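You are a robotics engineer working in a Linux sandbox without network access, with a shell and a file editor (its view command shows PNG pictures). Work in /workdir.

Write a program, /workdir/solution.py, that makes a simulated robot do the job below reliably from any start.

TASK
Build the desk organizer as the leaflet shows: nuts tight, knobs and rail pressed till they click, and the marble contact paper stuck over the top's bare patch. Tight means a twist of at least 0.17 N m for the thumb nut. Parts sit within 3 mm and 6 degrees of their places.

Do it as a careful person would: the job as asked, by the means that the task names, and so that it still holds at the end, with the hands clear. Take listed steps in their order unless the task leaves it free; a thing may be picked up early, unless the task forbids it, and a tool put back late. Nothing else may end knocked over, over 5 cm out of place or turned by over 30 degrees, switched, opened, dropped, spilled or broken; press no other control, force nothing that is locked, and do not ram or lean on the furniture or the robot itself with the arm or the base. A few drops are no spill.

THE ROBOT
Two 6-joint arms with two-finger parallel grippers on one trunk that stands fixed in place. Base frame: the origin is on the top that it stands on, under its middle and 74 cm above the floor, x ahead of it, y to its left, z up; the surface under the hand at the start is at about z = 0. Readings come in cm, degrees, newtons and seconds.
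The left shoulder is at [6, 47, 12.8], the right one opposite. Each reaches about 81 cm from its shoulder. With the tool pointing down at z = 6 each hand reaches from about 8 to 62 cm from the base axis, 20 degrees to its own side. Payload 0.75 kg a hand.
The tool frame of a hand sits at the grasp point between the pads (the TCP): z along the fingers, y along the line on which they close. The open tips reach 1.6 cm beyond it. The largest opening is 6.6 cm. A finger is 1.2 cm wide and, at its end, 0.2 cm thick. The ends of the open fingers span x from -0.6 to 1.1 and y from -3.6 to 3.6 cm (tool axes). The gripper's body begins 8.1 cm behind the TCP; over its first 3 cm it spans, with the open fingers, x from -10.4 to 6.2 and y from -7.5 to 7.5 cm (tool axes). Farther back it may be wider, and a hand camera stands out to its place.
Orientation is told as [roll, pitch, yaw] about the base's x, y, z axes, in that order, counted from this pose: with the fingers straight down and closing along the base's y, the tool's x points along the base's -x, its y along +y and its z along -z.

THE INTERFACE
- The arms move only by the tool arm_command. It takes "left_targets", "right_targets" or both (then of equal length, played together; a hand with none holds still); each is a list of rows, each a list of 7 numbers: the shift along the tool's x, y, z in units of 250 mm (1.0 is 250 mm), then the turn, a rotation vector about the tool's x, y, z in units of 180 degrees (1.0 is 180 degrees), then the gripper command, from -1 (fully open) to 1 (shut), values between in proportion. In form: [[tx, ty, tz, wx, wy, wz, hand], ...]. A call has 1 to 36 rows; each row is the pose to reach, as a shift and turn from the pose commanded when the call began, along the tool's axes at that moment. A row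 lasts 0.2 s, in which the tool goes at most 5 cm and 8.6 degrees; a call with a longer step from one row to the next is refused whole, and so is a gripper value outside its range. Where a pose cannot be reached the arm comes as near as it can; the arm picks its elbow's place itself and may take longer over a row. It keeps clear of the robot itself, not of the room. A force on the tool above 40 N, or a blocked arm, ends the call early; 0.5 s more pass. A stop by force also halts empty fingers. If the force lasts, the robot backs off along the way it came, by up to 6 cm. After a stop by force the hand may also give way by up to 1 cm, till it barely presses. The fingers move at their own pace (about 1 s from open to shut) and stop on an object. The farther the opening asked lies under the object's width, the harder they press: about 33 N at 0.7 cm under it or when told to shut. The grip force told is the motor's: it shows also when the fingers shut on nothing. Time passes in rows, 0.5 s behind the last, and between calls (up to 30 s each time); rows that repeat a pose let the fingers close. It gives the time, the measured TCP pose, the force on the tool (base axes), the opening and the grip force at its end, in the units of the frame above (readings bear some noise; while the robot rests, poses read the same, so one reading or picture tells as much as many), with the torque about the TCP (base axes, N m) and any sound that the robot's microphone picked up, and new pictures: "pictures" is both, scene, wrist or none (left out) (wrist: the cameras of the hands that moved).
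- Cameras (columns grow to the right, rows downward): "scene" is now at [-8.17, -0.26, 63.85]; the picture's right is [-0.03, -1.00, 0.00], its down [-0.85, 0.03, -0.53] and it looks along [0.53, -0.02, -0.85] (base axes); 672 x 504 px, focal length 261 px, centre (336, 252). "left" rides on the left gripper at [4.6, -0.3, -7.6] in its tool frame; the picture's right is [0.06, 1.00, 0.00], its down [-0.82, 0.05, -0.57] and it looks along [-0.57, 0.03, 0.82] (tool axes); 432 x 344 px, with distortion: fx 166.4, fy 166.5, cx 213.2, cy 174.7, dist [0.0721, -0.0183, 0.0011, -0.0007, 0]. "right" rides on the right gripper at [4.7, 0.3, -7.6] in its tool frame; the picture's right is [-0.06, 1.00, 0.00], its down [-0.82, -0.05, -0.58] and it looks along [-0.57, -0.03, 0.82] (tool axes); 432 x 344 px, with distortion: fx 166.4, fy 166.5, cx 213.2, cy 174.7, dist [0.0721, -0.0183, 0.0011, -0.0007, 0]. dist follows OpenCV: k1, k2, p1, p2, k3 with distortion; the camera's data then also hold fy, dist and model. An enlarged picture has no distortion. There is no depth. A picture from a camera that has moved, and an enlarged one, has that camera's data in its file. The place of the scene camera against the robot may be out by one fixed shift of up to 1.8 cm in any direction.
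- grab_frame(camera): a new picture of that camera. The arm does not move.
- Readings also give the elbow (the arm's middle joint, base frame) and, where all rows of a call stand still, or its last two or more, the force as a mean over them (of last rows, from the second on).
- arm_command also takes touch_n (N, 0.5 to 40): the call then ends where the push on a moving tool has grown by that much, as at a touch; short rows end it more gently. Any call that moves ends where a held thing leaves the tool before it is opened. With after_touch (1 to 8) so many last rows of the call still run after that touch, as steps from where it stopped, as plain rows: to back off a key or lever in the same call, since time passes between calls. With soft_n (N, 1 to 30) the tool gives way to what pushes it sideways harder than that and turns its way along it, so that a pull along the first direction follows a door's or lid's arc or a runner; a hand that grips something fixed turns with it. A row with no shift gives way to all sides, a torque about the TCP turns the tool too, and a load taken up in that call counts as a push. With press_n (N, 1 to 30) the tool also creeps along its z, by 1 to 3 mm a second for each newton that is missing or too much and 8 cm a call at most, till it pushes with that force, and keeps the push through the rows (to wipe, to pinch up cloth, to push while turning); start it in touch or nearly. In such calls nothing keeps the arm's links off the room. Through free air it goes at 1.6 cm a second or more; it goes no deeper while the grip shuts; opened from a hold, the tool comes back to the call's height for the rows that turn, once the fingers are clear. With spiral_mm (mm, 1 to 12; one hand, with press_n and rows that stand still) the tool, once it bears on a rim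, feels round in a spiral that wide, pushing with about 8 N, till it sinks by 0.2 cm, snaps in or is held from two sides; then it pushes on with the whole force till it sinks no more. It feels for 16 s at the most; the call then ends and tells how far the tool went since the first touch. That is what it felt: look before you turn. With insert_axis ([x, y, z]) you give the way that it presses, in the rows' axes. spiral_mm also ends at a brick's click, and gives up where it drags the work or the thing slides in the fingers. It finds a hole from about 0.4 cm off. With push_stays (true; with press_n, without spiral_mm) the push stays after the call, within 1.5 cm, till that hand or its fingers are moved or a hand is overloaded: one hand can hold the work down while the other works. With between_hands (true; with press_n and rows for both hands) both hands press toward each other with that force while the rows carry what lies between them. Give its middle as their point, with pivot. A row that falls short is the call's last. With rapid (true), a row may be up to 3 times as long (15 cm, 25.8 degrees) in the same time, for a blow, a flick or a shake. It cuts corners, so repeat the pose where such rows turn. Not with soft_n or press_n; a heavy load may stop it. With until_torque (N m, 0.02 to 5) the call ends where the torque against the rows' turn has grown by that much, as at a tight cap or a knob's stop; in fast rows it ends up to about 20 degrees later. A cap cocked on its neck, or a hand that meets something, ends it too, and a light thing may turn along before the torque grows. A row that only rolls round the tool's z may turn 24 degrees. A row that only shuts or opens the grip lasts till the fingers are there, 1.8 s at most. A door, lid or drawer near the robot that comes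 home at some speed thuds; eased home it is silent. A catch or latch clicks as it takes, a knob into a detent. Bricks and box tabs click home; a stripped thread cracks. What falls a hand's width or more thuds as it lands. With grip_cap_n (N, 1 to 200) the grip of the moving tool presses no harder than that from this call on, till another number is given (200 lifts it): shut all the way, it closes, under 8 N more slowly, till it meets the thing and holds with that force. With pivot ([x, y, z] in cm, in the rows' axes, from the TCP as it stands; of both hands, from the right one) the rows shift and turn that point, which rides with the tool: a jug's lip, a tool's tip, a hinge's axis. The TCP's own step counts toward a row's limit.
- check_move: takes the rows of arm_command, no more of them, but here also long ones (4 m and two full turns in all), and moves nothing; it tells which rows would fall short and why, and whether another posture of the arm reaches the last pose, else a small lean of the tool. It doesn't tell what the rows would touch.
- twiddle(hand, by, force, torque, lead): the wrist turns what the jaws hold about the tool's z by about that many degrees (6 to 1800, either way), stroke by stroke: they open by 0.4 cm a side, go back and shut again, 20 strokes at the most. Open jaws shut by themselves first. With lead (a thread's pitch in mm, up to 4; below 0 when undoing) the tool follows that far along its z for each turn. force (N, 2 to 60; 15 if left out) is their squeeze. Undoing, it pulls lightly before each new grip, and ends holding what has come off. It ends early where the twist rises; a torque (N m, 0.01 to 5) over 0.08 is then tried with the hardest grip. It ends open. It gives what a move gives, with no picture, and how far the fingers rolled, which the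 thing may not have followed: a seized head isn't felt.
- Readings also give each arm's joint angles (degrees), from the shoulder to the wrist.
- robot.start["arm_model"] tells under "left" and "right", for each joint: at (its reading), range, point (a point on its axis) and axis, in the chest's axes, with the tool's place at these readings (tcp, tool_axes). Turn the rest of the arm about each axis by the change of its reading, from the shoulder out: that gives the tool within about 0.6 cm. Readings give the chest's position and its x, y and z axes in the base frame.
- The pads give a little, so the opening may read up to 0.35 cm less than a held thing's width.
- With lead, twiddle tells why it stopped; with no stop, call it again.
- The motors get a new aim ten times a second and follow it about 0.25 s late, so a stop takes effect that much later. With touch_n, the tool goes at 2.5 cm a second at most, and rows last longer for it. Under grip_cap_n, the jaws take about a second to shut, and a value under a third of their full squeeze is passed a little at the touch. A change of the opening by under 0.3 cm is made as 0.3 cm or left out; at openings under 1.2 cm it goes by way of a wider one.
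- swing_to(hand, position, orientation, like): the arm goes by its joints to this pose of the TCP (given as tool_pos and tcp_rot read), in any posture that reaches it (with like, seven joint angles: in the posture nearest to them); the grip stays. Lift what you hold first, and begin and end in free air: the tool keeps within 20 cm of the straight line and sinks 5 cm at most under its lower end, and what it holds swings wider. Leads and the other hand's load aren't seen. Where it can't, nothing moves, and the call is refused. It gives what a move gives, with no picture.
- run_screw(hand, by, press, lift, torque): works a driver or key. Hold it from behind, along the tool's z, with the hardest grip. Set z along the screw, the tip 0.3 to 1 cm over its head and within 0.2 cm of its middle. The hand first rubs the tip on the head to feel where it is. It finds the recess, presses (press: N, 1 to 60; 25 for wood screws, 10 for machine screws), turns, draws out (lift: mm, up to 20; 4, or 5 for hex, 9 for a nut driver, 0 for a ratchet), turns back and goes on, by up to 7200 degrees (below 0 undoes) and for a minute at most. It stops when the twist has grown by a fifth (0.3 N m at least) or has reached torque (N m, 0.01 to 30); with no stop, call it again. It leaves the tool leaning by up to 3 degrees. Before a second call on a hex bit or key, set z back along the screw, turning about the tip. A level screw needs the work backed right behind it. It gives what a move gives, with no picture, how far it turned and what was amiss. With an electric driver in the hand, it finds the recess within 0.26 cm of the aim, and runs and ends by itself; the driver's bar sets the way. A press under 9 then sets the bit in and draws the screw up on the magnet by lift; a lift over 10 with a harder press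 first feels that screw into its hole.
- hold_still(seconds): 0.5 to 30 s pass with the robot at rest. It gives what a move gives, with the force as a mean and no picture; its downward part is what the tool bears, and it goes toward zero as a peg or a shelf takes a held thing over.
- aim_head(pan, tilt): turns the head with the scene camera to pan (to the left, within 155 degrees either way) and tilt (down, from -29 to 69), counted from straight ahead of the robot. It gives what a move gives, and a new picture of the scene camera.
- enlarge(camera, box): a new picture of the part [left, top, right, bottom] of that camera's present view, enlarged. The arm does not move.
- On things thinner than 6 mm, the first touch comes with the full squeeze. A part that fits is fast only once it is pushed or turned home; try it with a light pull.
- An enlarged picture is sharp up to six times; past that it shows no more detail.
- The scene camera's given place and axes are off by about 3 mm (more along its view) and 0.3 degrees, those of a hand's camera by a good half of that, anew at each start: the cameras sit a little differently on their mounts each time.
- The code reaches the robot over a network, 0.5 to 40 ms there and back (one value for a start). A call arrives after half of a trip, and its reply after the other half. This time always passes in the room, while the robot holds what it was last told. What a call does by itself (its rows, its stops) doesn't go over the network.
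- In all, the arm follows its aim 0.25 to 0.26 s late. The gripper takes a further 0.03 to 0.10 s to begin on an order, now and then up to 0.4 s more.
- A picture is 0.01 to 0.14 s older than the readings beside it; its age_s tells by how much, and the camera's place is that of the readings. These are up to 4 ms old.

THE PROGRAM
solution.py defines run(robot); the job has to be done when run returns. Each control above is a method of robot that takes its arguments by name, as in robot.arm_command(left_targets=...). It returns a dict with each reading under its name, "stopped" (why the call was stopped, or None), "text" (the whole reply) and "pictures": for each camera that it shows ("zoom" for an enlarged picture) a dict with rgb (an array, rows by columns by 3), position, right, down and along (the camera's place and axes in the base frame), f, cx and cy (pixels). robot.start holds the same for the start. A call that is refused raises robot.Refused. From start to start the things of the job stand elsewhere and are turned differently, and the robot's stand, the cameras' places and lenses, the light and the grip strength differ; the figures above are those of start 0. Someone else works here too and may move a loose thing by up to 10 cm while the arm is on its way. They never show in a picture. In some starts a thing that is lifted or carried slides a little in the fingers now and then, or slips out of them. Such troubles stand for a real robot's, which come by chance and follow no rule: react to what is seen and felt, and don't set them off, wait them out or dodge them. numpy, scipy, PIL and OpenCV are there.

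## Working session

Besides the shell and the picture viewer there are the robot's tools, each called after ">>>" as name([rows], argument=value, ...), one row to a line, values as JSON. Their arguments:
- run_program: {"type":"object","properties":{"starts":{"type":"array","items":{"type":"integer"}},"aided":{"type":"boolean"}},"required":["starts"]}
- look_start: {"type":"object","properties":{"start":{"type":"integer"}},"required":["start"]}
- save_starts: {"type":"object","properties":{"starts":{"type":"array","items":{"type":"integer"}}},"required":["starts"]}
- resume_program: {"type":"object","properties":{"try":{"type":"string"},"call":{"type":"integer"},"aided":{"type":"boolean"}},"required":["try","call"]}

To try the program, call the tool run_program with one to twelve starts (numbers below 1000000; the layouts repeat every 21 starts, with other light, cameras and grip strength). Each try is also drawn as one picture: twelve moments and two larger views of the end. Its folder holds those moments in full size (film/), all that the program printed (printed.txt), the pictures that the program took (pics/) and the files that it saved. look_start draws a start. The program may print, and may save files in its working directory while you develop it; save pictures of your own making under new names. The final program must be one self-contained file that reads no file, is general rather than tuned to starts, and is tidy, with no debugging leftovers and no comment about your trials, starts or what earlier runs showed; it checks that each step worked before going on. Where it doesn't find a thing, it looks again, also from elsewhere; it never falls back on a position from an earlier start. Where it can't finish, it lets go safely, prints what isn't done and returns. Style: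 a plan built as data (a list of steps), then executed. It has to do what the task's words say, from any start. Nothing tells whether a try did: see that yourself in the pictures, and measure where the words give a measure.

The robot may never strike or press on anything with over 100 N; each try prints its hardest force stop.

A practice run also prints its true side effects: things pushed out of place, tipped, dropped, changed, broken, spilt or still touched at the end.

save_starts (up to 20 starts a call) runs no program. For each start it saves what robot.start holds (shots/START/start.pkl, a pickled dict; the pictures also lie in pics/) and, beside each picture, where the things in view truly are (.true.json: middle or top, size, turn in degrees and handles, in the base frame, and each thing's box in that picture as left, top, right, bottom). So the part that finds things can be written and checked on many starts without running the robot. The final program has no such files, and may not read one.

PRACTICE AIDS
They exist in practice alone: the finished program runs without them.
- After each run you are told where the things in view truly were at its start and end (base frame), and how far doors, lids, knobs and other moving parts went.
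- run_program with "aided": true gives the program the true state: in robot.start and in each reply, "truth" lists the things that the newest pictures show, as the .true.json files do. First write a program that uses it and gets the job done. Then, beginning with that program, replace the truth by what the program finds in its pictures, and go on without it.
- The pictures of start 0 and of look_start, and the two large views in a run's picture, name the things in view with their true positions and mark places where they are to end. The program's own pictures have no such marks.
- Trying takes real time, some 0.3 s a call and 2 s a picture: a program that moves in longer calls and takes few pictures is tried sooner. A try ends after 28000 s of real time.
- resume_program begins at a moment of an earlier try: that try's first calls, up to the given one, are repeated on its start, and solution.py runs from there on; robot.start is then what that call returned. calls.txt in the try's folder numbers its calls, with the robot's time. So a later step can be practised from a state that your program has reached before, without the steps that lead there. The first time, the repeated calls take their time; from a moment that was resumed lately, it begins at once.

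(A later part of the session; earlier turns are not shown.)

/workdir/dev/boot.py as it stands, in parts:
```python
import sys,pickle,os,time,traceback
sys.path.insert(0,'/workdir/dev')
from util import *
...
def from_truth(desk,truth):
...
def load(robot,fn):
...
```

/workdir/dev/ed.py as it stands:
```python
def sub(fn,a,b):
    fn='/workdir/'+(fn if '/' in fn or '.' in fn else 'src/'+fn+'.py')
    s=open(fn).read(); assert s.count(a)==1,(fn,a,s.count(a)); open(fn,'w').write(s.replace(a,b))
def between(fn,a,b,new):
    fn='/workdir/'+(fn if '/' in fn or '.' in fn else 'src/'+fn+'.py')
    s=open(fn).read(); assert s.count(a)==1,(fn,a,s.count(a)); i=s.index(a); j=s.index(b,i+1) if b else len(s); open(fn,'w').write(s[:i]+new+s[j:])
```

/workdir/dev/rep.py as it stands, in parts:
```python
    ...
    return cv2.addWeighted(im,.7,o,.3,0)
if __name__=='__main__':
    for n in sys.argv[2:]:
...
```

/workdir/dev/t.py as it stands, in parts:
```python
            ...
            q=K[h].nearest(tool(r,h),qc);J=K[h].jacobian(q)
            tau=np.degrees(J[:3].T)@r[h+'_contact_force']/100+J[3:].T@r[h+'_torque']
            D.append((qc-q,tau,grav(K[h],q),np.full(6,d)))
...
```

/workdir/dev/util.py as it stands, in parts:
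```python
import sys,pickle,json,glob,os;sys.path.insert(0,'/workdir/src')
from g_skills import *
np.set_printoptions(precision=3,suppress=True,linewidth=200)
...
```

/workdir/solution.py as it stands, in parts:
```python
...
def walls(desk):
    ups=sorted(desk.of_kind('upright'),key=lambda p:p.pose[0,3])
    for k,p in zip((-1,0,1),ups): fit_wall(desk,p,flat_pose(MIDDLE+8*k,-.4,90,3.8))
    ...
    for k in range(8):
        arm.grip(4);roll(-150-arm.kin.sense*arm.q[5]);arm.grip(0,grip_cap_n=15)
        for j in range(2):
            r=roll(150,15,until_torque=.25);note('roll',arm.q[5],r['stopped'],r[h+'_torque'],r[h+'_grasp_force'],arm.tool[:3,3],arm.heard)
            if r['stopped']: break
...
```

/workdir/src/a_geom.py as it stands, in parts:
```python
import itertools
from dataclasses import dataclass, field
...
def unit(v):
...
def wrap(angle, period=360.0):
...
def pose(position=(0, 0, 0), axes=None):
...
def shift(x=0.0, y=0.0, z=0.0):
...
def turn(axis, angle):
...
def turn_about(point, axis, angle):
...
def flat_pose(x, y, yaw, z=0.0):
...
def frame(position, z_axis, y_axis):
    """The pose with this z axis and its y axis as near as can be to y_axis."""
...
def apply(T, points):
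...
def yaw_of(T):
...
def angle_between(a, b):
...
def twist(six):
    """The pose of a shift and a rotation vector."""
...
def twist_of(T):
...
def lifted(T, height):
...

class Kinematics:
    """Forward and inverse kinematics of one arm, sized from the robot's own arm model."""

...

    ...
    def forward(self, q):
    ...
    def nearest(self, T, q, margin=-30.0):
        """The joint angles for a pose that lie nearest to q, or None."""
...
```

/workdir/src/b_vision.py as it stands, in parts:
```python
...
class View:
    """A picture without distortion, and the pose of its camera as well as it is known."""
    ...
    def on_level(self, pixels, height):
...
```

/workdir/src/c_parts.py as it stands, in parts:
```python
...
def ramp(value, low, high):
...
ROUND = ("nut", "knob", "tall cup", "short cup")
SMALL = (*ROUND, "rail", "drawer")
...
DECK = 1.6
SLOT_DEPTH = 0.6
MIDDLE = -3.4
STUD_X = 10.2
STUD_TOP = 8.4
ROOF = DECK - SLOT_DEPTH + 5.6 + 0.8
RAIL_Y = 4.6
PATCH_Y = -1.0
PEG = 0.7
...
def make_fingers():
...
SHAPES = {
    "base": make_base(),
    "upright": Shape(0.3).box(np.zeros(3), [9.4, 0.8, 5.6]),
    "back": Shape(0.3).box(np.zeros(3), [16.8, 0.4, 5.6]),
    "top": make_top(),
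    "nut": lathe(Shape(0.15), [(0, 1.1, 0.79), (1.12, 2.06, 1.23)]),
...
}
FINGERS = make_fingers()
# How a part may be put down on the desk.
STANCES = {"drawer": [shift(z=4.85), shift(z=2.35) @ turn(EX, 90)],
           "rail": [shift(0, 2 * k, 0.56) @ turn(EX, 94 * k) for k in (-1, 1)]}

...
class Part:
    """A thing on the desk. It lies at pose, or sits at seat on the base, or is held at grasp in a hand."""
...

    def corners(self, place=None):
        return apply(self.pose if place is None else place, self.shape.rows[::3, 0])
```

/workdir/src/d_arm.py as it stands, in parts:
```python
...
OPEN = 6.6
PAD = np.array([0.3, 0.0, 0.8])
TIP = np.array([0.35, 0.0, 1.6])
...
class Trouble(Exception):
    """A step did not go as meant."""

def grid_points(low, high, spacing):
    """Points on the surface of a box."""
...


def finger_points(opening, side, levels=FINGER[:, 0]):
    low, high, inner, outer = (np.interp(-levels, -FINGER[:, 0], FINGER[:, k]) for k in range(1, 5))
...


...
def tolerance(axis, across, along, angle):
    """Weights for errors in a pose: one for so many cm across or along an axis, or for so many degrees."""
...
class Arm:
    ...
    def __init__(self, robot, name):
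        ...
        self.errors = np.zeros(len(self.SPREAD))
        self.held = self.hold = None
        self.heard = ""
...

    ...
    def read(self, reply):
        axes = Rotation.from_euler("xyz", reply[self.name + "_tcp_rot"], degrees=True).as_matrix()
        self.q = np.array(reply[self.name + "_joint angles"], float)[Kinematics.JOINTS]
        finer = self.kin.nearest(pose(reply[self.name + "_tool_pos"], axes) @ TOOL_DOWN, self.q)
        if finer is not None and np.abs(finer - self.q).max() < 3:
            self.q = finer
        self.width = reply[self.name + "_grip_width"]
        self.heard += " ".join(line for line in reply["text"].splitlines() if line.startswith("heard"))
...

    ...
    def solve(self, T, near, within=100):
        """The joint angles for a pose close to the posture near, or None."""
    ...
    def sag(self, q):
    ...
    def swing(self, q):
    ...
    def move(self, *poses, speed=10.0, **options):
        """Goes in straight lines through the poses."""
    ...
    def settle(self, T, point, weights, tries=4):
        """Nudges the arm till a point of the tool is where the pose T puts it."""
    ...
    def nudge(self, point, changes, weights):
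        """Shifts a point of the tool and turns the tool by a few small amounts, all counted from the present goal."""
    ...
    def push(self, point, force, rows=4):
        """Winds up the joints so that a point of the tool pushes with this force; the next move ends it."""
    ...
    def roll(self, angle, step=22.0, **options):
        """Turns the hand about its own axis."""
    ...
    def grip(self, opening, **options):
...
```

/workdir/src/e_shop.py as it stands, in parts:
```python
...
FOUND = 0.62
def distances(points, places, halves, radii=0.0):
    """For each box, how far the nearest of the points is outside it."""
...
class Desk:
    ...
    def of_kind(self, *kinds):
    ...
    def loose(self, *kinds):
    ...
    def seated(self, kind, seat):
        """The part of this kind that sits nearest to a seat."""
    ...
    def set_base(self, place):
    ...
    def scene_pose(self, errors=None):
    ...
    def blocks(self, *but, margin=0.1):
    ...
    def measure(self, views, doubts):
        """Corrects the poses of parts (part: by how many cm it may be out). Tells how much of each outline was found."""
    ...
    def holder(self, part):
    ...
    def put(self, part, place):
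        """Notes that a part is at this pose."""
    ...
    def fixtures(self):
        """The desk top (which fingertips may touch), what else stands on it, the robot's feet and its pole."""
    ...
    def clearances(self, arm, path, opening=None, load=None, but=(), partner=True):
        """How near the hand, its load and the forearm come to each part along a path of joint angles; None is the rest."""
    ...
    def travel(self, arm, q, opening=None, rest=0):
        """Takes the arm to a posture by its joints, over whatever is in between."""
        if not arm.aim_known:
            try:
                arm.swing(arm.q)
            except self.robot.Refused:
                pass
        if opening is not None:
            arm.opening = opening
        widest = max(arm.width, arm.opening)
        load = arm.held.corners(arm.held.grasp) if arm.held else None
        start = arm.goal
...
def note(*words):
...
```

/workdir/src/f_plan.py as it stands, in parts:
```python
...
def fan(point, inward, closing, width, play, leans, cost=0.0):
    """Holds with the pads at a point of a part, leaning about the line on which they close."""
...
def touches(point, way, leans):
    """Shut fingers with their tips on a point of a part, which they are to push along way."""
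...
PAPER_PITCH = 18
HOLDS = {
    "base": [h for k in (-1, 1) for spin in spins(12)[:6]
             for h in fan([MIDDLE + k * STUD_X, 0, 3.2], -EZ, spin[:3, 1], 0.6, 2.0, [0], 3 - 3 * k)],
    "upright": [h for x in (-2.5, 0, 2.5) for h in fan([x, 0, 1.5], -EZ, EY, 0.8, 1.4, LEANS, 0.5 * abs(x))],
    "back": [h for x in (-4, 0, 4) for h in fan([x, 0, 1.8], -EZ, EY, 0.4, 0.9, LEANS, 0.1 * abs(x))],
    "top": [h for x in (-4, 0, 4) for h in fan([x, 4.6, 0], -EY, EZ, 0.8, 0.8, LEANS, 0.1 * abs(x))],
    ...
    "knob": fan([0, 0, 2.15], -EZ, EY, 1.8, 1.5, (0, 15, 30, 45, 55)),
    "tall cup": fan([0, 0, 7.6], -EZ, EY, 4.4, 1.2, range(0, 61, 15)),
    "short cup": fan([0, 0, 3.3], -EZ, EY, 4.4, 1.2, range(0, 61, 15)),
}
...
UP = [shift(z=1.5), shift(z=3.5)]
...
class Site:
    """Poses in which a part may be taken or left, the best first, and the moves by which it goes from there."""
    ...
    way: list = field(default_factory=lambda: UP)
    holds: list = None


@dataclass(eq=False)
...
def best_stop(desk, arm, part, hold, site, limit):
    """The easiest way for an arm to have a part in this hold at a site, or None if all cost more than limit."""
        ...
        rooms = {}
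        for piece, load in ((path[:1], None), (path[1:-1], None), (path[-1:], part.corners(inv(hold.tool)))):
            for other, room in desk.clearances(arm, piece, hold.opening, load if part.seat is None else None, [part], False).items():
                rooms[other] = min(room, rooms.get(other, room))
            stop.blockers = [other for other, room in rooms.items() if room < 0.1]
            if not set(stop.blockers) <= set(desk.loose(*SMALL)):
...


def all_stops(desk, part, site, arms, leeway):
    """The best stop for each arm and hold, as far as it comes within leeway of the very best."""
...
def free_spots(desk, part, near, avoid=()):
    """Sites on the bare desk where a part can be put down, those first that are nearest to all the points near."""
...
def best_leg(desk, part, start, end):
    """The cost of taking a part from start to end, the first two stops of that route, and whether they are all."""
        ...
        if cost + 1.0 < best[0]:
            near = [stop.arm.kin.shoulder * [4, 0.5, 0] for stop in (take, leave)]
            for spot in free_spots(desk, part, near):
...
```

```bash
cd /workdir && cat > src/g_skills.py <<'E'
from f_plan import *


# ----------------------------------------------------------------------------
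# Taking parts up, carrying them, and lining them up with their seats.
# ----------------------------------------------------------------------------

def approach(desk, stop, T, opening=None):
    """Travels to a pose in free air next to a stop; the hand returns there if anything goes wrong."""
    q = stop.arm.solve(T, stop.q, 130)
    if q is None:
        raise Trouble(f"the {stop.arm.name} arm does not reach that far")
    desk.travel(stop.arm, q, opening, rest=1)
    stop.arm.exit = T


def retire(desk, arm):
    if np.abs(arm.q - Arm.REST).max() > 5:
        desk.travel(arm, Arm.REST)


def pick(desk, part, stop):
    arm, hold = stop.arm, stop.hold
    desk.put(part, stop.place)
    retire(desk, desk.other(arm))
    approach(desk, stop, stop.tool @ shift(z=-4), min(hold.opening + 1.5, OPEN))
    if desk.measure([desk.look(part.corners(), eye, 1.5) for eye in (arm, None)], {part: 1.0})[0] < FOUND:
        raise Trouble(f"the {part.kind} is not where it was")
    T = part.pose @ hold.tool
    arm.opening = hold.opening
    arm.move(T @ shift(z=-3), T, speed=6)
    arm.settle(T, PAD, tolerance(T[:3, 2], 0.08, 0.15, 0.7), 2)
    width = arm.grip(0.0)
    note('  gripped', part.kind, width, twist_of(inv(T) @ arm.tool))
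    if abs(width - hold.width + 0.1) > 0.3:
        arm.grip(hold.opening)
        raise Trouble(f"the fingers missed the {part.kind}")
    part.grasp = twist(twist_of(inv(arm.tool) @ T) * [1, 0, 1, 0, 1, 0]) @ inv(hold.tool)
    if part.kind == "paper":
        part.grasp = turn_about(PAD, EX, PAPER_PITCH * np.sign(hold.tool[2, 1])) @ part.grasp
    part.seat, arm.held, arm.hold, arm.exit = None, part, hold, lifted(T, 3.5)
    arm.move(arm.exit, speed=6)


def let_go(arm, back=4.0):
    arm.held = arm.exit = None
    arm.grip(arm.hold.opening)
    arm.move(arm.tool @ shift(z=-back), speed=6)


def set_down(desk, part, stop):
    arm = stop.arm
    approach(desk, stop, lifted(stop.place, 3.5) @ inv(part.grasp))
    desk.measure([desk.look(part.corners(), eye, 1.5) for eye in (arm, None)], {part: 0.8})
    T = stop.place @ inv(part.grasp)
    arm.move(lifted(T, 0.4), speed=5)
    arm.settle(lifted(T, 0.3), PAD, tolerance(EZ, 0.2, 0.1, 0.7), 2)
    arm.nudge(PAD, [-0.45 * EZ], tolerance(EZ, 0.03, 0.1, 0.7))
    let_go(arm)
    desk.put(part, stop.place)


def work_space(place):
    """The box round the base, at this pose, that is to stay free of loose parts."""
    return place @ shift(y=-6), np.array([17.0, 15.0, 30.0])


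def park(desk, part, avoid):
    """Puts a part, held or not, on a free spot outside these boxes."""
    arm = desk.holder(part)
    takes = [] if arm else [take for take in all_stops(desk, part, Site([part.pose]), desk.arms, 4) if not take.blockers]
    for spot, take in itertools.product(free_spots(desk, part, [part.pose[:3, 3]], avoid), takes[:6] or [None]):
        down = (take or arm) and best_stop(desk, take.arm if take else arm, part, (take or arm).hold, spot, 3.9)
        if down:
            note('park', part.kind, part.pose[:2, 3], down.place[:2, 3])
            if take:
                pick(desk, part, take)
            return set_down(desk, part, down)
    raise Trouble(f"the {part.kind} cannot be put out of the way")


def fetch(desk, kind, site):
    """Gets a loose part of this kind into a hold in which it can be left at the site. Gives the part and that stop."""
    avoid = [work_space(site.places[0] if kind == "base" else desk.base.pose)]
    for arm in desk.arms:
        if arm.held:
            fits = arm.held.kind == kind and arm.hold in (site.holds or HOLDS[kind])
            leave = fits and best_stop(desk, arm, arm.held, arm.hold, site, 9.0)
            if leave and not leave.blockers:
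                return arm.held, leave
            park(desk, arm.held, avoid)
    for _ in range(8):
        legs = [(*best_leg(desk, part, Site([part.pose]), site), part) for part in desk.loose(kind)]
        cost, take, leave, direct, part = min(legs, key=lambda leg: leg[0], default=[None] * 5)
        if take is None:
            raise Trouble(f"no {kind} is in sight and within reach")
        note('leg', kind, direct, take.arm.name, cost, take.hold.cost, take.q, leave.q, [p.kind for p in take.blockers + leave.blockers])
        if take.blockers or leave.blockers:
            avoid += [(pose(apply(stop.tool, [0, 0, -6])), np.array([10.0, 10.0, 30.0])) for stop in (take, leave) if stop.blockers]
            park(desk, (take.blockers + leave.blockers)[0], avoid)
            continue
        pick(desk, part, take)
        if direct:
            return part, leave
        set_down(desk, part, leave)
    raise Trouble(f"the {kind} cannot be brought into a good hold")


def reach_for(desk, part, holds, way=(), arms=None):
    """Brings an empty hand next to the easiest of these holds on a seated part, and gives that stop."""
    stops = all_stops(desk, part, Site([part.pose], list(way), holds, beside=bool(arms)), arms or desk.arms, 0.0)
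    if not stops:
        raise Trouble(f"the {part.kind} is out of reach")
    stop = stops[0]
    note('reach', part.kind, stop.arm.name, stop.cost, stop.q, [p.kind for p in stop.blockers])
    if not arms:
        for blocker in stop.blockers:
            park(desk, blocker, [work_space(desk.base.pose), (pose(stop.tool[:3, 3]), np.array([14.0, 14.0, 30.0]))])
        retire(desk, desk.other(stop.arm))
    approach(desk, stop, stop.tool @ shift(z=-3), stop.hold.opening)
    return stop


def press(arm, point, way, forces):
    """Pushes harder and harder till a snap is heard. Tells whether it was."""
    arm.heard = ""
    for force in forces:
        reply = arm.push(point, force * way)
        note('  press', force, arm.tool[:3, 3], reply[arm.name + '_contact_force'], arm.heard)
        if "snap" in arm.heard or "click" in arm.heard:
            return True
    return False


def check_seat(desk, part, place, most=0.28):
    """Raises Trouble unless the part, as it was last seen, is at this pose."""
    distance, tilt = gap(place, part.pose)[0], angle_between(place[:3, 2], part.pose[:3, 2])
    note('  sits', part.kind, twist_of(inv(place) @ part.pose))
    if distance > most or tilt > 5.5:
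        raise Trouble(f"the {part.kind} sits {10 * distance:.0f} mm and {tilt:.0f} degrees off its place")


class Fitting:
    """A part that is fetched and held before its seat on a host. Offsets count in the seat's axes."""

    def __init__(self, desk, kind, host, seat, offsets=(np.eye(4),), way=UP, holds=None):
        place = host.pose @ seat
        site = Site([place @ offset for offset in offsets], [place @ move @ inv(place) for move in way], holds)
        self.part, self.stop = fetch(desk, kind, site)
        self.desk, self.host, self.arm, self.seat = desk, host, self.stop.arm, seat @ self.stop.spin
        self.helper, self.eyes = desk.other(self.arm), [self.arm, None]
        retire(desk, self.helper)
        approach(desk, self.stop, site.way[-1] @ self.stop.tool)

    @property
    def place(self):
        return self.host.pose @ self.seat

    def tool(self, offset=np.eye(4)):
        return self.place @ offset @ inv(self.part.grasp)

    def offset(self, point=(0, 0, 0)):
        return apply(inv(self.place) @ self.part.pose, point) - point

    def watch(self, points, side):
        """Lets the other hand look on as well, if it can."""
        self.focus = apply(self.place, points)
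        if self.desk.watch(self.helper, self.focus, side):
            self.eyes[1] = self.helper

    def look(self, doubt=0.3, border=3.5):
        views = [self.desk.look(self.focus, eye, border) for eye in self.eyes]
        for doubt in (doubt, 0.9, 1.8):
            if min(self.desk.measure(views, {self.desk.base: 0.6 * doubt, self.host: 0.6 * doubt, self.part: doubt})[-2:]) > FOUND:
                return note('  seen', twist_of(inv(self.place) @ self.part.pose))
        raise Trouble(f"the {self.part.kind} or its seat is not to be seen")

    def line_up(self, offset, across, angle=0.6, point=(0, 0, 0)):
        T = self.tool(offset)
        if gap(T, self.arm.tool)[0] > 0.35:
            self.arm.move(T, speed=5)
        self.arm.settle(T, apply(self.part.grasp, point), tolerance(self.place[:3, 2], across, 0.1, angle))
        note('  lined', twist_of(inv(self.place @ offset) @ self.part.pose))

    def hover(self, height, across=0.035, angle=0.6, border=3.5):
        """Holds the part that high over its seat, lined up by eye."""
        self.arm.move(self.tool(shift(z=height + 0.8)), rest=1)
        self.watch(self.part.corners(shift(z=height)), self.place[:3, 0] if self.part.kind == "rail" else self.arm.tool[:3, 1])
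        for doubt in (0.6, 0.3):
            self.look(doubt, border)
            self.line_up(shift(z=height), across, angle)

    def feel_in(self, rim, depth, wiggle=0.0):
        """Lowers the part along its z onto the rim of its hole and circles there till it has sunk by depth."""
        axes, tip = self.place[:3, :3], self.part.grasp[:3, 3]
        weights = tolerance(axes[:, 2], 0.03, 0.1, 0.3 if wiggle else 2.0)
        self.arm.nudge(tip, [axes[:, 2] * (rim - 0.5 - self.offset()[2])], weights)
        for radius in (0.1, 0.17, 0.24, 0.32):
            note('  feel', self.offset())
            if self.offset()[2] < rim - depth:
                break
            home = -self.offset() * [1, 1, 0] - 0.07 * EZ
            angles = np.radians(np.arange(0, 361, 45))
            circle = [np.append(axes @ (home + radius * np.array([np.cos(a), np.sin(a), 0])),
                                wiggle * np.sin(2 * a) * axes[:, 2]) for a in angles]
            self.arm.nudge(tip, circle + [axes @ home], weights)
        note('  felt', self.offset())
        if self.offset()[2] > rim - depth:
            raise Trouble(f"the {self.part.kind} did not find its way in")

    def release(self, offset=np.eye(4)):
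        """Notes that the part now rests on the organizer, this far from its seat."""
        self.arm.held = None
        self.part.seat = inv(self.desk.base.pose) @ self.place @ offset
        self.desk.set_base(self.desk.base.pose)

    def let_go(self, offset=np.eye(4), back=4.0):
        self.release(offset)
        let_go(self.arm, back)
E
cat > src/h_steps.py <<'E'
from g_skills import *


# ----------------------------------------------------------------------------
# The steps of the leaflet.
# ----------------------------------------------------------------------------

def set_out_base(desk, _kind, _seat):
    """Puts the base where both arms can work on it, with its front to the robot, unless it is there."""
    boxes = [box for part in desk.of_kind("rack", "stand", "block") for box in part.shape.blocks(part.pose)]
    places, halves = zip(*boxes, *desk.fixtures()[1:])

    def cost(T):
        room = distances(desk.base.corners(T), places, halves).min()
        return norm([(T[0, 3] - 29) / 5, (T[1, 3] + 2) / 8, wrap(yaw_of(T) + 90) / 20]) + 3 * ramp(room, 3, 0) ** 2 + 9 * (room < 0)

    best = min((flat_pose(*spot) for spot in itertools.product(range(22, 35), range(-12, 7), (-100, -90, -80))), key=cost)
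    note('base', cost(desk.base.pose), cost(best), best[:2, 3])
    if cost(desk.base.pose) > cost(best) + 1.3:
        set_down(desk, *fetch(desk, "base", Site([best], [*UP, shift(z=0.2), UP[-1]])))
    for arm in desk.arms:
        retire(desk, arm)
    if desk.measure([desk.look(desk.base.corners(), border=2)], {desk.base: 1.5})[0] < FOUND:
        raise Trouble("the base is not where it was put")


def fit_wall(desk, kind, seat):
    """Dips one corner into the slot, slides it into the slot's corner, and stands the panel up."""
    job = Fitting(desk, kind, desk.base, seat)
    arm, part, half = job.arm, job.part, SHAPES[kind].boxes[0][1]
    arm.move(job.tool(shift(z=1.8)), rest=1)
    job.watch(part.corners(np.eye(4)), arm.tool[:3, 1])
    outward = apply(inv(job.place), arm.kin.shoulder)[1] if kind == "upright" else job.seat[1, 1]
    signs = np.array([-1 if apply(job.stop.hold.tool, PAD)[0] > 0.5 else 1, np.sign(outward), 1])
    corner = half * signs * [1, 1, -1]

    def tipped(x, y, z, lean, dip):
        return (pose(signs * [x, y, z + SLOT_DEPTH]) @ turn_about(corner, EY, signs[0] * dip * 4.7 / half[0])
                @ turn_about(corner, EX, -signs[1] * lean))

    inset, upright = -0.6 * half[1], 0 if kind == "upright" else -0.8
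    for beyond in (0.2, 0.35, 0.1):
        job.look(0.8)
        job.line_up(tipped(-0.25, inset, 0.25, 12, 3), 0.06, point=corner)
        way = [(-0.25, inset, -0.25, 12, 3)] * 2 + [(beyond, inset, -0.3, 12, 3)] * 2 + [(beyond, inset, -0.3, 12, 0)]
        way += [(beyond - 0.05, 0.15, -0.35, 10, 0)] * 2 + [(beyond / 3, 0.12, -0.6, 0, 0), (0, 0, -0.85, 0, 0), (0, 0, -0.7, upright, 0)]
        arm.move(*(job.tool(tipped(*point)) for point in way), speed=2)
        note('  down', job.offset(corner), job.offset(corner * [-1, 1, 1]))
        job.release(shift(z=0.1))
        arm.grip(arm.hold.width + 0.6)
        job.look(0.4)
        if job.offset()[2] < 0.15:
            job.let_go(inv(job.place) @ part.pose)
            return
        arm.grip(0.0)
        part.seat, part.grasp, arm.held = None, twist(twist_of(inv(arm.tool) @ part.pose @ arm.hold.tool) * [1, 0, 1, 0, 1, 0]) @ inv(arm.hold.tool), part
        arm.move(lifted(arm.tool, 1.5), rest=1, speed=4)
    raise Trouble(f"the {kind} does not go into its slot")


def fit_top(desk, kind, seat):
    """Threads the top onto the studs, front edge down, and lets it slide off the fingers."""
    job = Fitting(desk, kind, desk.base, seat, [shift(z=1.1) @ turn(EX, 8)])
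    job.arm.move(job.tool(shift(z=3.0) @ turn(EX, 8)), rest=1)
    job.watch(job.part.corners(shift(z=1.1)), EZ)
    job.eyes = [job.helper, None] if job.helper in job.eyes else [None]
    for doubt in (0.8, 0.3):
        job.look(doubt)
        job.line_up(shift(z=2.1) @ turn(EX, 8), 0.05, 0.3)
    job.arm.move(job.tool(shift(z=1.1) @ turn(EX, 8)), speed=2)
    job.let_go()
    job.look(0.4)
    check_seat(desk, job.part, job.place)


def true_back(desk, kind, seat):
    """The back panel leans in its slot till the nuts clamp it: a fingertip stands it upright."""
    back = desk.seated(kind, seat)
    desk.put(back, desk.base.pose @ seat)
    outward = desk.base.pose[:3, 1]
    stop = reach_for(desk, back, [hold for x in (-5, 0, 5) for hold in touches([x, 0.2, 0.7], -EY, (45, 55, 65))], [pose(2 * outward)])
    arm = stop.arm
    arm.move(pose(1.5 * outward) @ stop.tool, rest=1)
    desk.measure([desk.look(desk.base.corners(), eye) for eye in (arm, None)], {desk.base: 0.6})
    SNAP(desk, back.corners(), [arm], 'back')
    T = pose(-0.08 * outward) @ back.pose @ stop.hold.tool
    arm.move(pose(0.3 * outward) @ T, speed=2)
    arm.settle(T, TIP, tolerance(outward, 0.3, 0.04, 2), 3)
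    arm.move(pose(1.5 * outward) @ T, arm.exit, speed=5)


def wind(desk, arm, strokes):
    """Turns the nut between the fingers clockwise, stroke by stroke. Tells whether it came up tight."""
    middle = arm.tool
    try:
        for _ in range(strokes):
            arm.grip(HOLDS["nut"][0].opening)
            arm.roll(-160 - arm.kin.sense * arm.q[5])
            arm.settle(frame(middle[:3, 3], -EZ, arm.tool[:3, 1]), np.zeros(3), tolerance(EZ, 0.12, 0.15, 1.5), 2)
            if arm.grip(0.0, grip_cap_n=15) < 2:
                raise Trouble("the fingers missed the nut")
            middle = lifted(middle, -0.07)
            for _ in range(4):
                reply = arm.roll(80, 14, until_torque=0.25)
                note('  roll', arm.name, arm.q[5], reply['stopped'], reply[arm.name + '_torque'], reply[arm.name + '_grasp_force'], arm.tool[:3, 3], arm.heard)
                if reply["stopped"] or abs(reply[arm.name + '_torque'][2]) > 0.36:
                    TRUTH(desk, 'nut', 'top')
                    return True
            TRUTH(desk, 'nut', 'top')
        return False
    finally:
        arm.grip(arm.opening, grip_cap_n=200)


def start_nut(desk, kind, seat):
    """Sets a nut on its stud and runs it most of the way down; one nut tightened alone would lever the top up."""
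    job = Fitting(desk, kind, desk.base, seat, holds=HOLDS[kind][:1])
    job.hover(STUD_TOP - ROOF + 0.2, border=5)
    job.feel_in(STUD_TOP - ROOF, 0.3)
    job.release(shift(z=0.2))
    wind(desk, job.arm, 4)
    job.let_go(shift(z=0.2))
    job.look(0.4, 5)
    check_seat(desk, job.part, job.place, 0.45)


def tighten_nuts(desk, kind, _seat):
    """Each hand takes a nut, and holds the organizer by it while the other one turns."""
    nuts = sorted(desk.of_kind(kind), key=lambda nut: -nut.pose[1, 3])
    for arm in desk.arms:
        retire(desk, arm)
    for arm, nut in zip(desk.arms, nuts):
        desk.put(nut, pose(nut.pose[:3, 3]))
        stop = reach_for(desk, nut, HOLDS[kind][:1], arms=[arm])
        desk.measure([desk.look(nut.corners(), eye, 5) for eye in (arm, None)], {desk.base: 0.5, nut: 0.5})
        T = frame(nut.pose[:3, 3] + 2.2 * EZ, -EZ, stop.tool[:3, 1])
        arm.move(T, speed=4)
        arm.settle(T, np.zeros(3), tolerance(EZ, 0.06, 0.1, 1.0))
        arm.grip(0.0)
    for arm in desk.arms * 2:
        start = arm.q[5]
        if not wind(desk, arm, 6):
            raise Trouble("a nut does not come up tight")
        arm.grip(HOLDS[kind][0].opening)
        arm.roll(arm.kin.sense * (start - arm.q[5]))
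        arm.grip(0.0)
    for arm in desk.arms:
        arm.hold = HOLDS[kind][0]
        let_go(arm)


def lay_paper(desk, kind, seat):
    """Lets the sheet hang, sets its far edge down beyond the patch, and lays it over that edge like a page."""
    top, edge = desk.of_kind("top")[0], np.array([0, 3.7, 0])

    def raised(angle, height=0.0):
        return shift(z=height) @ turn_about(edge, EX, -angle)

    job = Fitting(desk, kind, top, seat, way=[raised(25, 1), raised(55, 3)])
    arm = job.arm
    arm.move(job.tool(raised(75, 1.5)), rest=2)
    job.watch(job.part.corners(raised(75, 0.5)), job.place[:3, 1])
    job.eyes = [job.helper, None] if job.helper in job.eyes else [None]
    for doubt in (1.2, 0.4):
        job.look(doubt)
        job.line_up(raised(75, 0.5), 0.05, 0.3, edge)
    flat = job.place @ arm.hold.tool
    bend = twist_of(inv(job.tool()) @ flat)
    for angles in ((75, 60, 45), (30, 20, 10, 3)):
        arm.move(*(job.tool(raised(angle)) @ twist(bend * ramp(angle, 45, 10)) for angle in angles), speed=4)
        SNAP(desk, job.focus, [arm, job.helper], 'lay')
    job.release()
    arm.exit = None
    arm.opening = 0.9
    arm.move(lifted(arm.tool, 0.3), rest=3)
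    arm.move(pose(-3.5 * unit(arm.tool[:3, 2] * [1, 1, 0])) @ arm.tool, speed=4)
    job.focus = job.part.corners()
    job.look(0.6)


def smooth_paper(desk, kind, seat):
    """Dabs the sheet down all over, from the middle outwards."""
    paper, top = desk.of_kind(kind)[0], desk.of_kind("top")[0]
    axes = top.pose[:3, :3]
    stop = reach_for(desk, top, touches(seat[:3, 3], -EZ, (0, 12, 24)), [pose(axes @ [x, 3, 0]) for x in (-6, 6)])
    arm = stop.arm
    desk.measure([desk.look(top.corners(), eye) for eye in (arm, None)], {desk.base: 0.6, top: 0.6})
    columns = [*np.linspace(0, 6.8, 5), *np.linspace(-1.7, -6.8, 4)]
    for column in columns:
        spots = [pose(axes @ [column, y, 0]) @ top.pose @ stop.hold.tool for y in np.linspace(3, -3, 4)]
        arm.move(*(lifted(T, height) for T in spots for height in (0.6, 0.6, -0.4, -0.4, 0.6)), speed=9)
    arm.move(arm.exit, rest=1)
    desk.measure([desk.look(top.corners(), eye) for eye in (arm, None)], {desk.base: 0.4, top: 0.4, paper: 0.6})
    check_seat(desk, paper, top.pose @ seat)


def fit_rail(desk, kind, seat):
    job = Fitting(desk, kind, desk.of_kind("top")[0], seat)
    job.hover(PEG + 0.2, angle=0.25)
    job.feel_in(PEG, 0.22, wiggle=0.6)
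    press(job.arm, PAD, -EZ, (8, 14, 20))
    job.arm.settle(job.arm.tool, PAD, np.eye(6))
    job.look()
    job.let_go(inv(job.place) @ job.part.pose)


def press_rail(desk, kind, seat):
    """Presses on each post in turn."""
    rail, top = desk.of_kind(kind)[0], desk.of_kind("top")[0]
    for x in (-6, 6):
        stop = reach_for(desk, rail, fan([x, 0, 3.8], -EZ, EY, 0.6, 1.6, (-15, 0, 15)))
        arm = stop.arm
        desk.measure([desk.look(top.corners(), eye) for eye in (arm, None)], {desk.base: 0.5, top: 0.5, rail: 0.5})
    check_seat(desk, rail, top.pose @ seat)


def fit_drawer(desk, kind, seat):
    """Steers one back corner into the bay, then the other, and slides the drawer in as far as the fingers allow."""
    job = Fitting(desk, kind, desk.base, seat, [shift(0, 0.15, 3.9), shift(0, 0.15, 6.2)], [shift(z=3.5), shift(z=7.5)])
    arm, corner = job.arm, np.array([3.5, 0, -4.85])
    arm.move(job.tool(shift(0, 0.5, 11.2)), rest=1)
    job.watch(job.part.corners(shift(z=8)), EZ)
    job.look(0.8)

    def steered(x, z, yaw):
        return shift(x, 0.3, z) @ turn_about(corner, EY, yaw)

    job.line_up(steered(-0.2, 10.1, 5), 0.06, point=corner)
    job.look()
    way = [(-0.2, 9.3, 5)] * 2 + [(0.15, 9.3, 5)] * 2 + [(0.15, 8.3, 4), (0.05, 7.3, 0)]
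    end = (inv(job.place) @ job.stop.place)[2, 3]
    arm.move(*(job.tool(steered(*point)) for point in way), speed=2.5)
    job.look(0.4)
    if job.offset()[2] > 8.2:
        raise Trouble("the drawer caught on its bay")
    arm.move(job.tool(shift(0, 0.15, end)), speed=4)
    job.let_go(shift(z=job.offset()[2]))


def shut_drawer(desk, kind, seat):
    drawer = desk.seated(kind, seat)
    out, outward = gap(drawer.seat, seat)[0], -desk.base.pose[:3, 1]
    stop = reach_for(desk, drawer, touches([1.0, -0.6, 4.85], -EZ, (35, 45, 55)), [pose(-out * outward), pose(2 * outward)])
    arm = stop.arm
    arm.move(pose(1.2 * outward) @ stop.tool)
    for short in (0.6, 0.0, -0.15, -0.4):
        desk.measure([desk.look(drawer.corners(), eye, 6) for eye in (arm, None)], {desk.base: 0.5, drawer: 0.7})
        out = (inv(seat) @ drawer.seat)[2, 3]
        note('  drawer out', twist_of(inv(seat) @ drawer.seat))
        if out < 0.15:
            break
        T = desk.base.pose @ seat @ shift(z=short) @ stop.hold.tool
        arm.move(T, T, pose(1.5 * outward) @ T, speed=3)
        desk.put(drawer, desk.base.pose @ seat @ shift(z=max(short, 0) + 0.1))
    arm.move(arm.tool @ shift(z=-3))
    check_seat(desk, drawer, desk.base.pose @ seat, 0.5)


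def fit_knob(desk, kind, seat):
    """Presses a knob into a drawer while the other hand holds the organizer down."""
    drawer, top = desk.seated("drawer", seat), desk.of_kind("top")[0]
    job = Fitting(desk, kind, drawer, shift(z=4.85 - PEG))
    job.hover(PEG + 0.25, angle=1.0)
    stop = reach_for(desk, top, touches([seat[0, 3] - MIDDLE, 0.5, 0.4], -EZ, (0, 15, 30)), arms=[job.helper])
    job.helper.move(lifted(stop.tool, -0.1), speed=3)
    job.helper.push(TIP, -22 * EZ)
    job.eyes = [job.arm, None, job.helper]
    job.look()
    job.line_up(shift(z=PEG + 0.2), 0.035, 1.0)
    job.feel_in(PEG, 0.2)
    snapped = press(job.arm, job.part.grasp[:3, 3], -job.place[:3, 2], (5, 8, 11, 14, 17))
    job.arm.push(job.part.grasp[:3, 3], 0 * EZ)
    job.look()
    if not snapped:
        raise Trouble("the knob did not click")
    job.let_go()
    job.helper.move(job.helper.exit)


def fit_cup(desk, kind, seat):
    job = Fitting(desk, kind, desk.base, seat)
    job.hover(DECK - seat[2, 3] + 0.2)
    job.feel_in(DECK - seat[2, 3], 0.25)
    job.let_go()
    job.look()
    check_seat(desk, job.part, job.place)


# ----------------------------------------------------------------------------
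# The plan, and its execution.
# ----------------------------------------------------------------------------

@dataclass
class Step:
    name: str
    skill: object
    kind: str
    seat: np.ndarray = None


def build_plan():
    sides = (("left", -1), ("right", 1))
    back, paper, rail = shift(MIDDLE, 4.9, 3.8), shift(0, PATCH_Y, 0.42), shift(0, RAIL_Y, 0.4 - PEG)
    bays = [(side, shift(MIDDLE + 4 * k, -0.2, DECK + 2.35) @ turn(EX, 90)) for side, k in sides]
    return [
        Step("set out the base", set_out_base, "base"),
        *(Step(f"fit the {side} upright", fit_wall, "upright", flat_pose(MIDDLE + 8 * k, -0.4, 90, 3.8))
          for side, k in (("left", -1), ("middle", 0), ("right", 1))),
        Step("fit the back panel", fit_wall, "back", back),
        Step("lay the top on", fit_top, "top", shift(MIDDLE, 0, ROOF - 0.4)),
        Step("stand the back panel upright", true_back, "back", back),
        *(Step(f"start the {side} nut", start_nut, "nut", shift(MIDDLE + k * STUD_X, 0, ROOF)) for side, k in sides),
        Step("tighten the nuts", tighten_nuts, "nut"),
        Step("lay the paper over the patch", lay_paper, "paper", paper),
        Step("press the paper down", smooth_paper, "paper", paper),
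        Step("press the rail in", fit_rail, "rail", rail),
        *(Step(f"{verb} the {side} drawer in", skill, "drawer", bay)
          for side, bay in bays for verb, skill in (("slide", fit_drawer), ("push", shut_drawer))),
        *(Step(f"press the {side} knob in", fit_knob, "knob", bay) for side, bay in bays),
        Step("set the tall cup in", fit_cup, "tall cup", shift(12.5, 2.9, 1.0)),
        Step("set the short cup in", fit_cup, "short cup", shift(12.5, -2.9, 1.0)),
    ]


def withdraw(desk):
    """Takes both hands out of the work, with whatever they still hold."""
    for arm in desk.arms:
        if arm.held and arm.width < arm.hold.width - 0.35:
            arm.held = None
        if not arm.held and arm.width > 0.2:
            arm.grip(min(arm.width + 1.2, OPEN))
        if arm.exit is not None:
            with contextlib.suppress(Trouble):
                arm.move(arm.exit, speed=4)
    for arm in sorted(desk.arms, key=lambda arm: -arm.tool[2, 3]) * 2:
        with contextlib.suppress(Trouble):
            retire(desk, arm)


def SNAP(*_):
    pass


TRUTH = SNAP
E
python3 - <<'E'
import sys;sys.path.insert(0,'/workdir/dev')
from ed import *
sub('a_geom','import itertools','import contextlib\nimport itertools')
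sub('d_arm','self.held = self.hold = None','self.held = self.hold = self.exit = None')
sub('f_plan','    holds: list = None\n','    holds: list = None\n    beside: bool = False\n')
sub('f_plan','near = [stop.arm.kin.shoulder * [4, 0.5, 0] for','near = [stop.arm.kin.shoulder * [1, 0.25, 0] + 8 * EX for')
between('f_plan','        for piece, load in','            stop.blockers =','''        load = part.corners(inv(hold.tool)) if part.seat is None and gap(stop.place, part.pose)[0] > 0.1 else None
        for piece in (path[:1], path[1:]):
            found = list(desk.clearances(arm, piece, hold.opening, None, [part], site.beside).items())
            if load is not None:
                fixed = [other for other in desk.parts if other is part or other not in desk.loose(*SMALL)]
                found += [(other, room - 1) for other, room in desk.clearances(arm, piece, hold.opening, load, fixed).items() if other]
            for other, room in found:
                rooms[other] = min(room, rooms.get(other, room))
''')
between('h_steps','def press_rail','def fit_drawer','')
sub('h_steps','Site([best], [*UP, shift(z=0.2), UP[-1]])','Site([best])')
sub('e_shop','''        if not arm.aim_known:
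            try:
                arm.swing(arm.q)
            except self.robot.Refused:
                pass
''','''        arm.exit = None
        if not arm.aim_known:
            with contextlib.suppress(self.robot.Refused):
                arm.swing(arm.q)
''')
sub('c_parts','''    def corners(self''','''    def bulk(self, place):
        """Points all over the part."""
        return apply(place, BULK[self.kind])

    def corners(self''')
sub('c_parts','FINGERS = make_fingers()\n','''FINGERS = make_fingers()
BULK = {kind: np.concatenate([apply(box, grid_points(-half, half, 2.0)) for box, half in shape.boxes[::2 if kind in ROUND else 1]])
        for kind, shape in SHAPES.items()}
''')
s=open('/workdir/src/d_arm.py').read();a=s.index('def grid_points');b=s.index('def finger_points')
sub('a_geom','class Kinematics:',s[a:b]+'class Kinematics:');sub('d_arm',s[a:b],'')
sub('f_plan','load = part.corners(inv(hold.tool))','load = part.bulk(inv(hold.tool))')
sub('e_shop','arm.held.corners(arm.held.grasp)','arm.held.bulk(arm.held.grasp)')
sub('dev/util.py','from g_skills import *','from h_steps import *')
E
cat > dev/fake.py <<'E'
# kinematic stand-in for the robot: checks planning on the saved layouts
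import sys;sys.path.insert(0,'/workdir/dev')
from boot import *
import h_steps,g_skills,f_plan
class Fake:
    class Refused(Exception): pass
    def __init__(s,n):
        s.start=pickle.load(open(f'/workdir/shots/{n}/start.pkl','rb'));s.t=0;s.state=dict(s.start)
    def set(s,arm,aim,near):
        s.aims[arm.name]=aim;q=arm.kin.nearest(aim,near)
        if q is None: print('UNREACHABLE aim');q=near
        q=q+arm.sag(q);T=arm.kin.forward(q);h=arm.name
        s.state.update({h+'_tool_pos':T[:3,3],h+'_tcp_rot':Rotation.from_matrix((T@TOOL_DOWN)[:3,:3]).as_euler('xyz',degrees=True),h+'_joint angles':np.insert(q,2,0),'text':'heard: snap','stopped':None})
    def arm_command(s,left_targets=None,right_targets=None,**k):
        arm=s.desk.left if left_targets else s.desk.right;rows=left_targets or right_targets;s.t+=.5+.2*len(rows)
        s.set(arm,s.aims[arm.name]@twist(np.array(rows[-1][:6])*[25,25,25,180,180,180]),arm.goal)
        s.state[arm.name+'_grip_width']=max(arm.opening,s.w.get(arm.name,0) if arm.held or s.picking else 2.4 if 'grip_cap_n' in k else 0)
        s.state[arm.name+'_torque']=[0,0,.5]
        return s.state
    def swing_to(s,hand,position,orientation,like):
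        s.set(getattr(s.desk,hand),pose(position,Rotation.from_euler('xyz',orientation,degrees=True).as_matrix())@TOOL_DOWN,np.array(like)[Kinematics.JOINTS]);return s.state
Arm.BAND=Arm.BAND*0
Desk.look=lambda *a,**k:None
Desk.measure=lambda s,v,d:[1.]*len(d)
real=g_skills.pick
def fpick(desk,part,stop):
    r=desk.robot;r.picking=True;r.w[stop.arm.name]=stop.hold.width-.1
    try: real(desk,part,stop)
    finally: r.picking=False
g_skills.pick=fpick
def layout(n):
    T={}
    for c in ['scene','left','right']:
        for t in json.load(open(f'/workdir/shots/{n}/pics/000_{c}.true.json'))['things']:
            if not any(u['name']==t['name'] and norm(np.subtract(u['centre'],t['centre']))<.5 for u in T.values()): T[len(T)]=t
    return list(T.values())
BLOCK={0:(235,99,0),1:(245,89,0),2:(240,120,0),3:(245,124,0),4:(255,132,0),5:(255,98,0),6:(244,69,0),7:(224,112,8),8:(224,132,4),9:(224,152,2),10:(228,128,-30),11:(225,90,0),12:(245,102,-14),13:(194,156,0),14:(212,94,8),15:(235,124,3),16:(238,97,0),17:(231,123,0),18:(251,65,0),19:(234,104,0)}
def make(n):
    r=Fake(n);desk=r.desk=Desk(r);r.aims={};r.w={};r.picking=False
    for a in desk.arms: a.swing(Arm.REST)
    from_truth(desk,layout(n))
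    v=View(desk.scene,desk.scene_pose());u=BLOCK[n];p=v.on_level(np.array([u[0]+90,u[1]+110.]),1.8)
    desk.parts.append(Part('block',flat_pose(p[0],p[1],-90+u[2])))
    return desk
if __name__=='__main__':
    verbose='-v' in sys.argv
    for n in [int(a) for a in sys.argv[1:] if a.isdigit()]:
        log=[]
        def nt(*w):
            if verbose and not w[0].startswith(' '): print(*(np.round(x,1) if isinstance(x,(np.ndarray,float)) else x for x in w))
            if w[0]=='leg': log.append(f"{w[1][:4]}{'' if w[2] else '*'}{w[3][0].upper()}{w[4]:.0f}")
            if w[0]=='park': log.append('PARK:'+w[1])
            if w[0]=='reach': log.append(f"({w[2][0].upper()}{w[3]:.0f})")
        for m in (e_shop,g_skills,h_steps,f_plan): m.note=nt
        desk=make(n);t0=time.process_time()
        for step in build_plan():
            t=time.process_time()
            try: step.skill(desk,step.kind,step.seat)
            except Exception as e:
                log.append(f'\n   !!{step.name}: {e!r}\n')
                if verbose or not isinstance(e,(Trouble,ValueError)): traceback.print_exc(limit=-4)
                for a in desk.arms: a.held=None;a.swing(Arm.REST)
                if step.seat is not None and desk.loose(step.kind):
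                    desk.loose(step.kind)[0].seat=(shift(MIDDLE,0,7) if step.kind in('paper','rail') else np.eye(4))@step.seat;desk.set_base(desk.base.pose)
            if time.process_time()-t>6: log.append(f'[{time.process_time()-t:.0f}s]')
        print(n,' '.join(log),f'sim {desk.robot.t:.0f} cpu {time.process_time()-t0:.0f}',flush=True)
E
python3 - <<'E'
import json
for n in (2,5,10,11,3):
    print([t for t in json.load(open(f'/workdir/shots/{n}/pics/000_scene.true.json'))['things'] if 'rail' in t['name']])
E
timeout 500 python3 dev/fake.py 0 -v
```

```text
[{'name': 'brass rail', 'centre': [41.7, 12.2, 0.4], 'size': [15.1, 1.1, 4.1], 'yaw': 131.0, 'tilt': 95, 'foot_top_z': [-0.3, 1.2], 'box': [276, 216, 319, 248]}]
[{'name': 'brass rail', 'centre': [52.0, -13.5, 0.4], 'size': [15.1, 1.1, 4.1], 'yaw': 79.0, 'tilt': 95, 'foot_top_z': [-0.3, 1.2], 'box': [334, 190, 391, 204]}]
[{'name': 'brass rail', 'centre': [43.0, 12.6, 0.4], 'size': [15.1, 1.1, 4.1], 'yaw': 64.0, 'tilt': 95, 'foot_top_z': [-0.3, 1.2], 'box': [276, 237, 327, 266]}]
[{'name': 'brass rail', 'centre': [37.5, 10.6, 0.4], 'size': [15.1, 1.1, 4.1], 'yaw': 144.0, 'tilt': 95, 'foot_top_z': [-0.3, 1.2], 'box': [267, 212, 311, 254]}]
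[{'name': 'brass rail', 'centre': [45.4, -2.5, 3.2], 'size': [15.1, 1.1, 4.1], 'yaw': -91.0, 'tilt': 0, 'foot_top_z': [1.1, 5.2], 'box': [307, 222, 363, 234]}]
base 0.7 0.3 [29.  0.]
leg upright True left 1.4 1.4 [ 48.   10.8 111.5  -8.6  70.5 -29.3] [46.1 29.2 81.8 11.5 79.1 46. ] []
leg upright True left 0.1 0.0 [ 25.2  -1.6 126.3  -0.   55.3 -55.8] [59.1 32.9 73.9 -0.  73.2 62.1] []
leg upright True left 1.6 1.4 [ 33.4  -5.1 132.3 -12.3  63.6 -41.1] [  71.    42.9   57.5  -14.9   75.8 -102.8] []
leg back True left 1.6 0.4 [ 14.4   1.6 121.6  -0.   56.8 -66.6] [ 51.9  31.6  75.5  -0.   72.9 -35.1] []
leg top True left 3.1 0.8 [  -5.2    2.   114.2   33.2   65.7 -100.7] [ 30.1  55.8  60.8  70.9 110.1 -35.7] []
reach back left 3.1 [32.5 48.8 61.8 44.8 97.5 17.3] []
leg nut True left 1.5 0.0 [ 73.6  53.4  43.7  -0.   82.9 -68.4] [52.3 14.6 96.4 -0.  69.  -4.7] []
leg nut False right 4.5 0.6 [20.  47.6 55.7 -2.1 61.8  7.8] [ 74.2   3.  130.7  -6.9  31.9  19.6] []
leg nut True right 0.8 0.0 [ 72.1  10.  119.7   0.   50.4  -2.9] [57.2 28.3 74.9  0.  76.8 -5.8] []
reach nut left 0.3 [52.3 14.5 96.2 -0.  69.4  7.3] []
reach nut right 0.3 [57.2 28.2 74.7  0.  77.2 -2.8] []
leg rail True right 0.5 0.4 [43.5 35.8 77.2  2.1 37.1 -3.8] [ 53.1  34.8  65.5  22.3  57.8 -48.2] []
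leg drawer True right 4.9 0.1 [-42.8  25.6 133.6  62.8  99.9 -71.5] [ 73.   36.7  68.2   5.8  61.  -22.1] ['knob']
park knob [19.3 10.4] [18.  24.5]
leg drawer True right 0.9 0.1 [-42.8  25.6 133.6  62.8  99.9 -71.5] [ 73.   36.7  68.2   5.8  61.  -22.1] []
reach drawer left 2.6 [ 92.3  17.4 122.4 -76.6  49.2  76.6] []
leg drawer False right 4.3 0.0 [ 23.8  23.2  82.7   0.   74.1 -79.2] [77.3 28.4 74.1  0.  77.5 57.3] []
leg drawer True left 1.1 0.0 [ 82.8  23.2 140.2  13.4 -73.9  86.2] [ 72.3  33.1  73.4  -0.   73.5 -14.7] []
reach drawer right 7.3 [ 90.1  21.2 115.5 101.3 -44.6 -19.1] ['short cup']
park short cup [ 8.9 -7.8] [  9. -22.]
leg knob True left 2.2 0.4 [ 70.1  14.4 118.4 -10.1  75.9 -14.9] [ 88.4  25.5 114.8 -75.5  63.8 152.3] []
leg knob True left 2.8 1.0 [ 85.3  44.1  77.4 -46.8  98.4  79.4] [ 84.5  52.   56.9 -46.6  96.1  80.4] []
leg tall cup True right 0.0 0.0 [ 63.3 -17.8 137.4   0.   60.4   2.3] [50.1 23.9 82.4  0.  73.7  2.1] []
leg short cup True right 1.1 0.1 [ 81.5 -15.7 147.    4.   33.8 -11.5] [ 57.   12.3 110.8  -3.5  42.1  11.2] []
0 upriL1 upriL0 upriL2 backL2 topL3 (L3) nutL1 nut*R4 nutR1 (L0) (R0) 
   !!lay the paper over the patch: Trouble('no paper is in sight and within reach')
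 
   !!press the paper down: Trouble('the top is out of reach')
 railR1 drawR5 PARK:knob drawR1 [8s] (L3) draw*R4 drawL1 (R7) PARK:short cup knobL2 
   !!press the left knob in: Trouble('the top is out of reach')
 knobL3 
   !!press the right knob in: Trouble('the top is out of reach')
 [7s] tallR0 shorR1 sim 509 cpu 53Traceback (most recent call last):
  File "/workdir/dev/fake.py", line 58, in <module>
    try: step.skill(desk,step.kind,step.seat)
         ~~~~~~~~~~^^^^^^^^^^^^^^^^^^^^^^^^^^
  File "/workdir/src/h_steps.py", line 159, in lay_paper
    job = Fitting(desk, kind, top, seat, way=[raised(25, 1), raised(55, 3)])
  File "/workdir/src/g_skills.py", line 149, in __init__
    self.part, self.stop = fetch(desk, kind, site)
                           ~~~~~^^^^^^^^^^^^^^^^^^
  File "/workdir/src/g_skills.py", line 96, in fetch
    raise Trouble(f"no {kind} is in sight and within reach")
d_arm.Trouble: no paper is in sight and within reach
Traceback (most recent call last):
  File "/workdir/dev/fake.py", line 58, in <module>
    try: step.skill(desk,step.kind,step.seat)
         ~~~~~~~~~~^^^^^^^^^^^^^^^^^^^^^^^^^^
  File "/workdir/src/h_steps.py", line 185, in smooth_paper
    stop = reach_for(desk, top, touches(seat[:3, 3], -EZ, (0, 12, 24)), [pose(axes @ [x, 3, 0]) for x in (-6, 6)])
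  File "/workdir/src/g_skills.py", line 113, in reach_for
    raise Trouble(f"the {part.kind} is out of reach")
d_arm.Trouble: the top is out of reach
Traceback (most recent call last):
  File "/workdir/dev/fake.py", line 58, in <module>
    try: step.skill(desk,step.kind,step.seat)
         ~~~~~~~~~~^^^^^^^^^^^^^^^^^^^^^^^^^^
  File "/workdir/src/h_steps.py", line 254, in fit_knob
    stop = reach_for(desk, top, touches([seat[0, 3] - MIDDLE, 0.5, 0.4], -EZ, (0, 15, 30)), arms=[job.helper])
  File "/workdir/src/g_skills.py", line 113, in reach_for
    raise Trouble(f"the {part.kind} is out of reach")
d_arm.Trouble: the top is out of reach
Traceback (most recent call last):
  File "/workdir/dev/fake.py", line 58, in <module>
    try: step.skill(desk,step.kind,step.seat)
         ~~~~~~~~~~^^^^^^^^^^^^^^^^^^^^^^^^^^
  File "/workdir/src/h_steps.py", line 254, in fit_knob
    stop = reach_for(desk, top, touches([seat[0, 3] - MIDDLE, 0.5, 0.4], -EZ, (0, 15, 30)), arms=[job.helper])
  File "/workdir/src/g_skills.py", line 113, in reach_for
    raise Trouble(f"the {part.kind} is out of reach")
d_arm.Trouble: the top is out of reach
```

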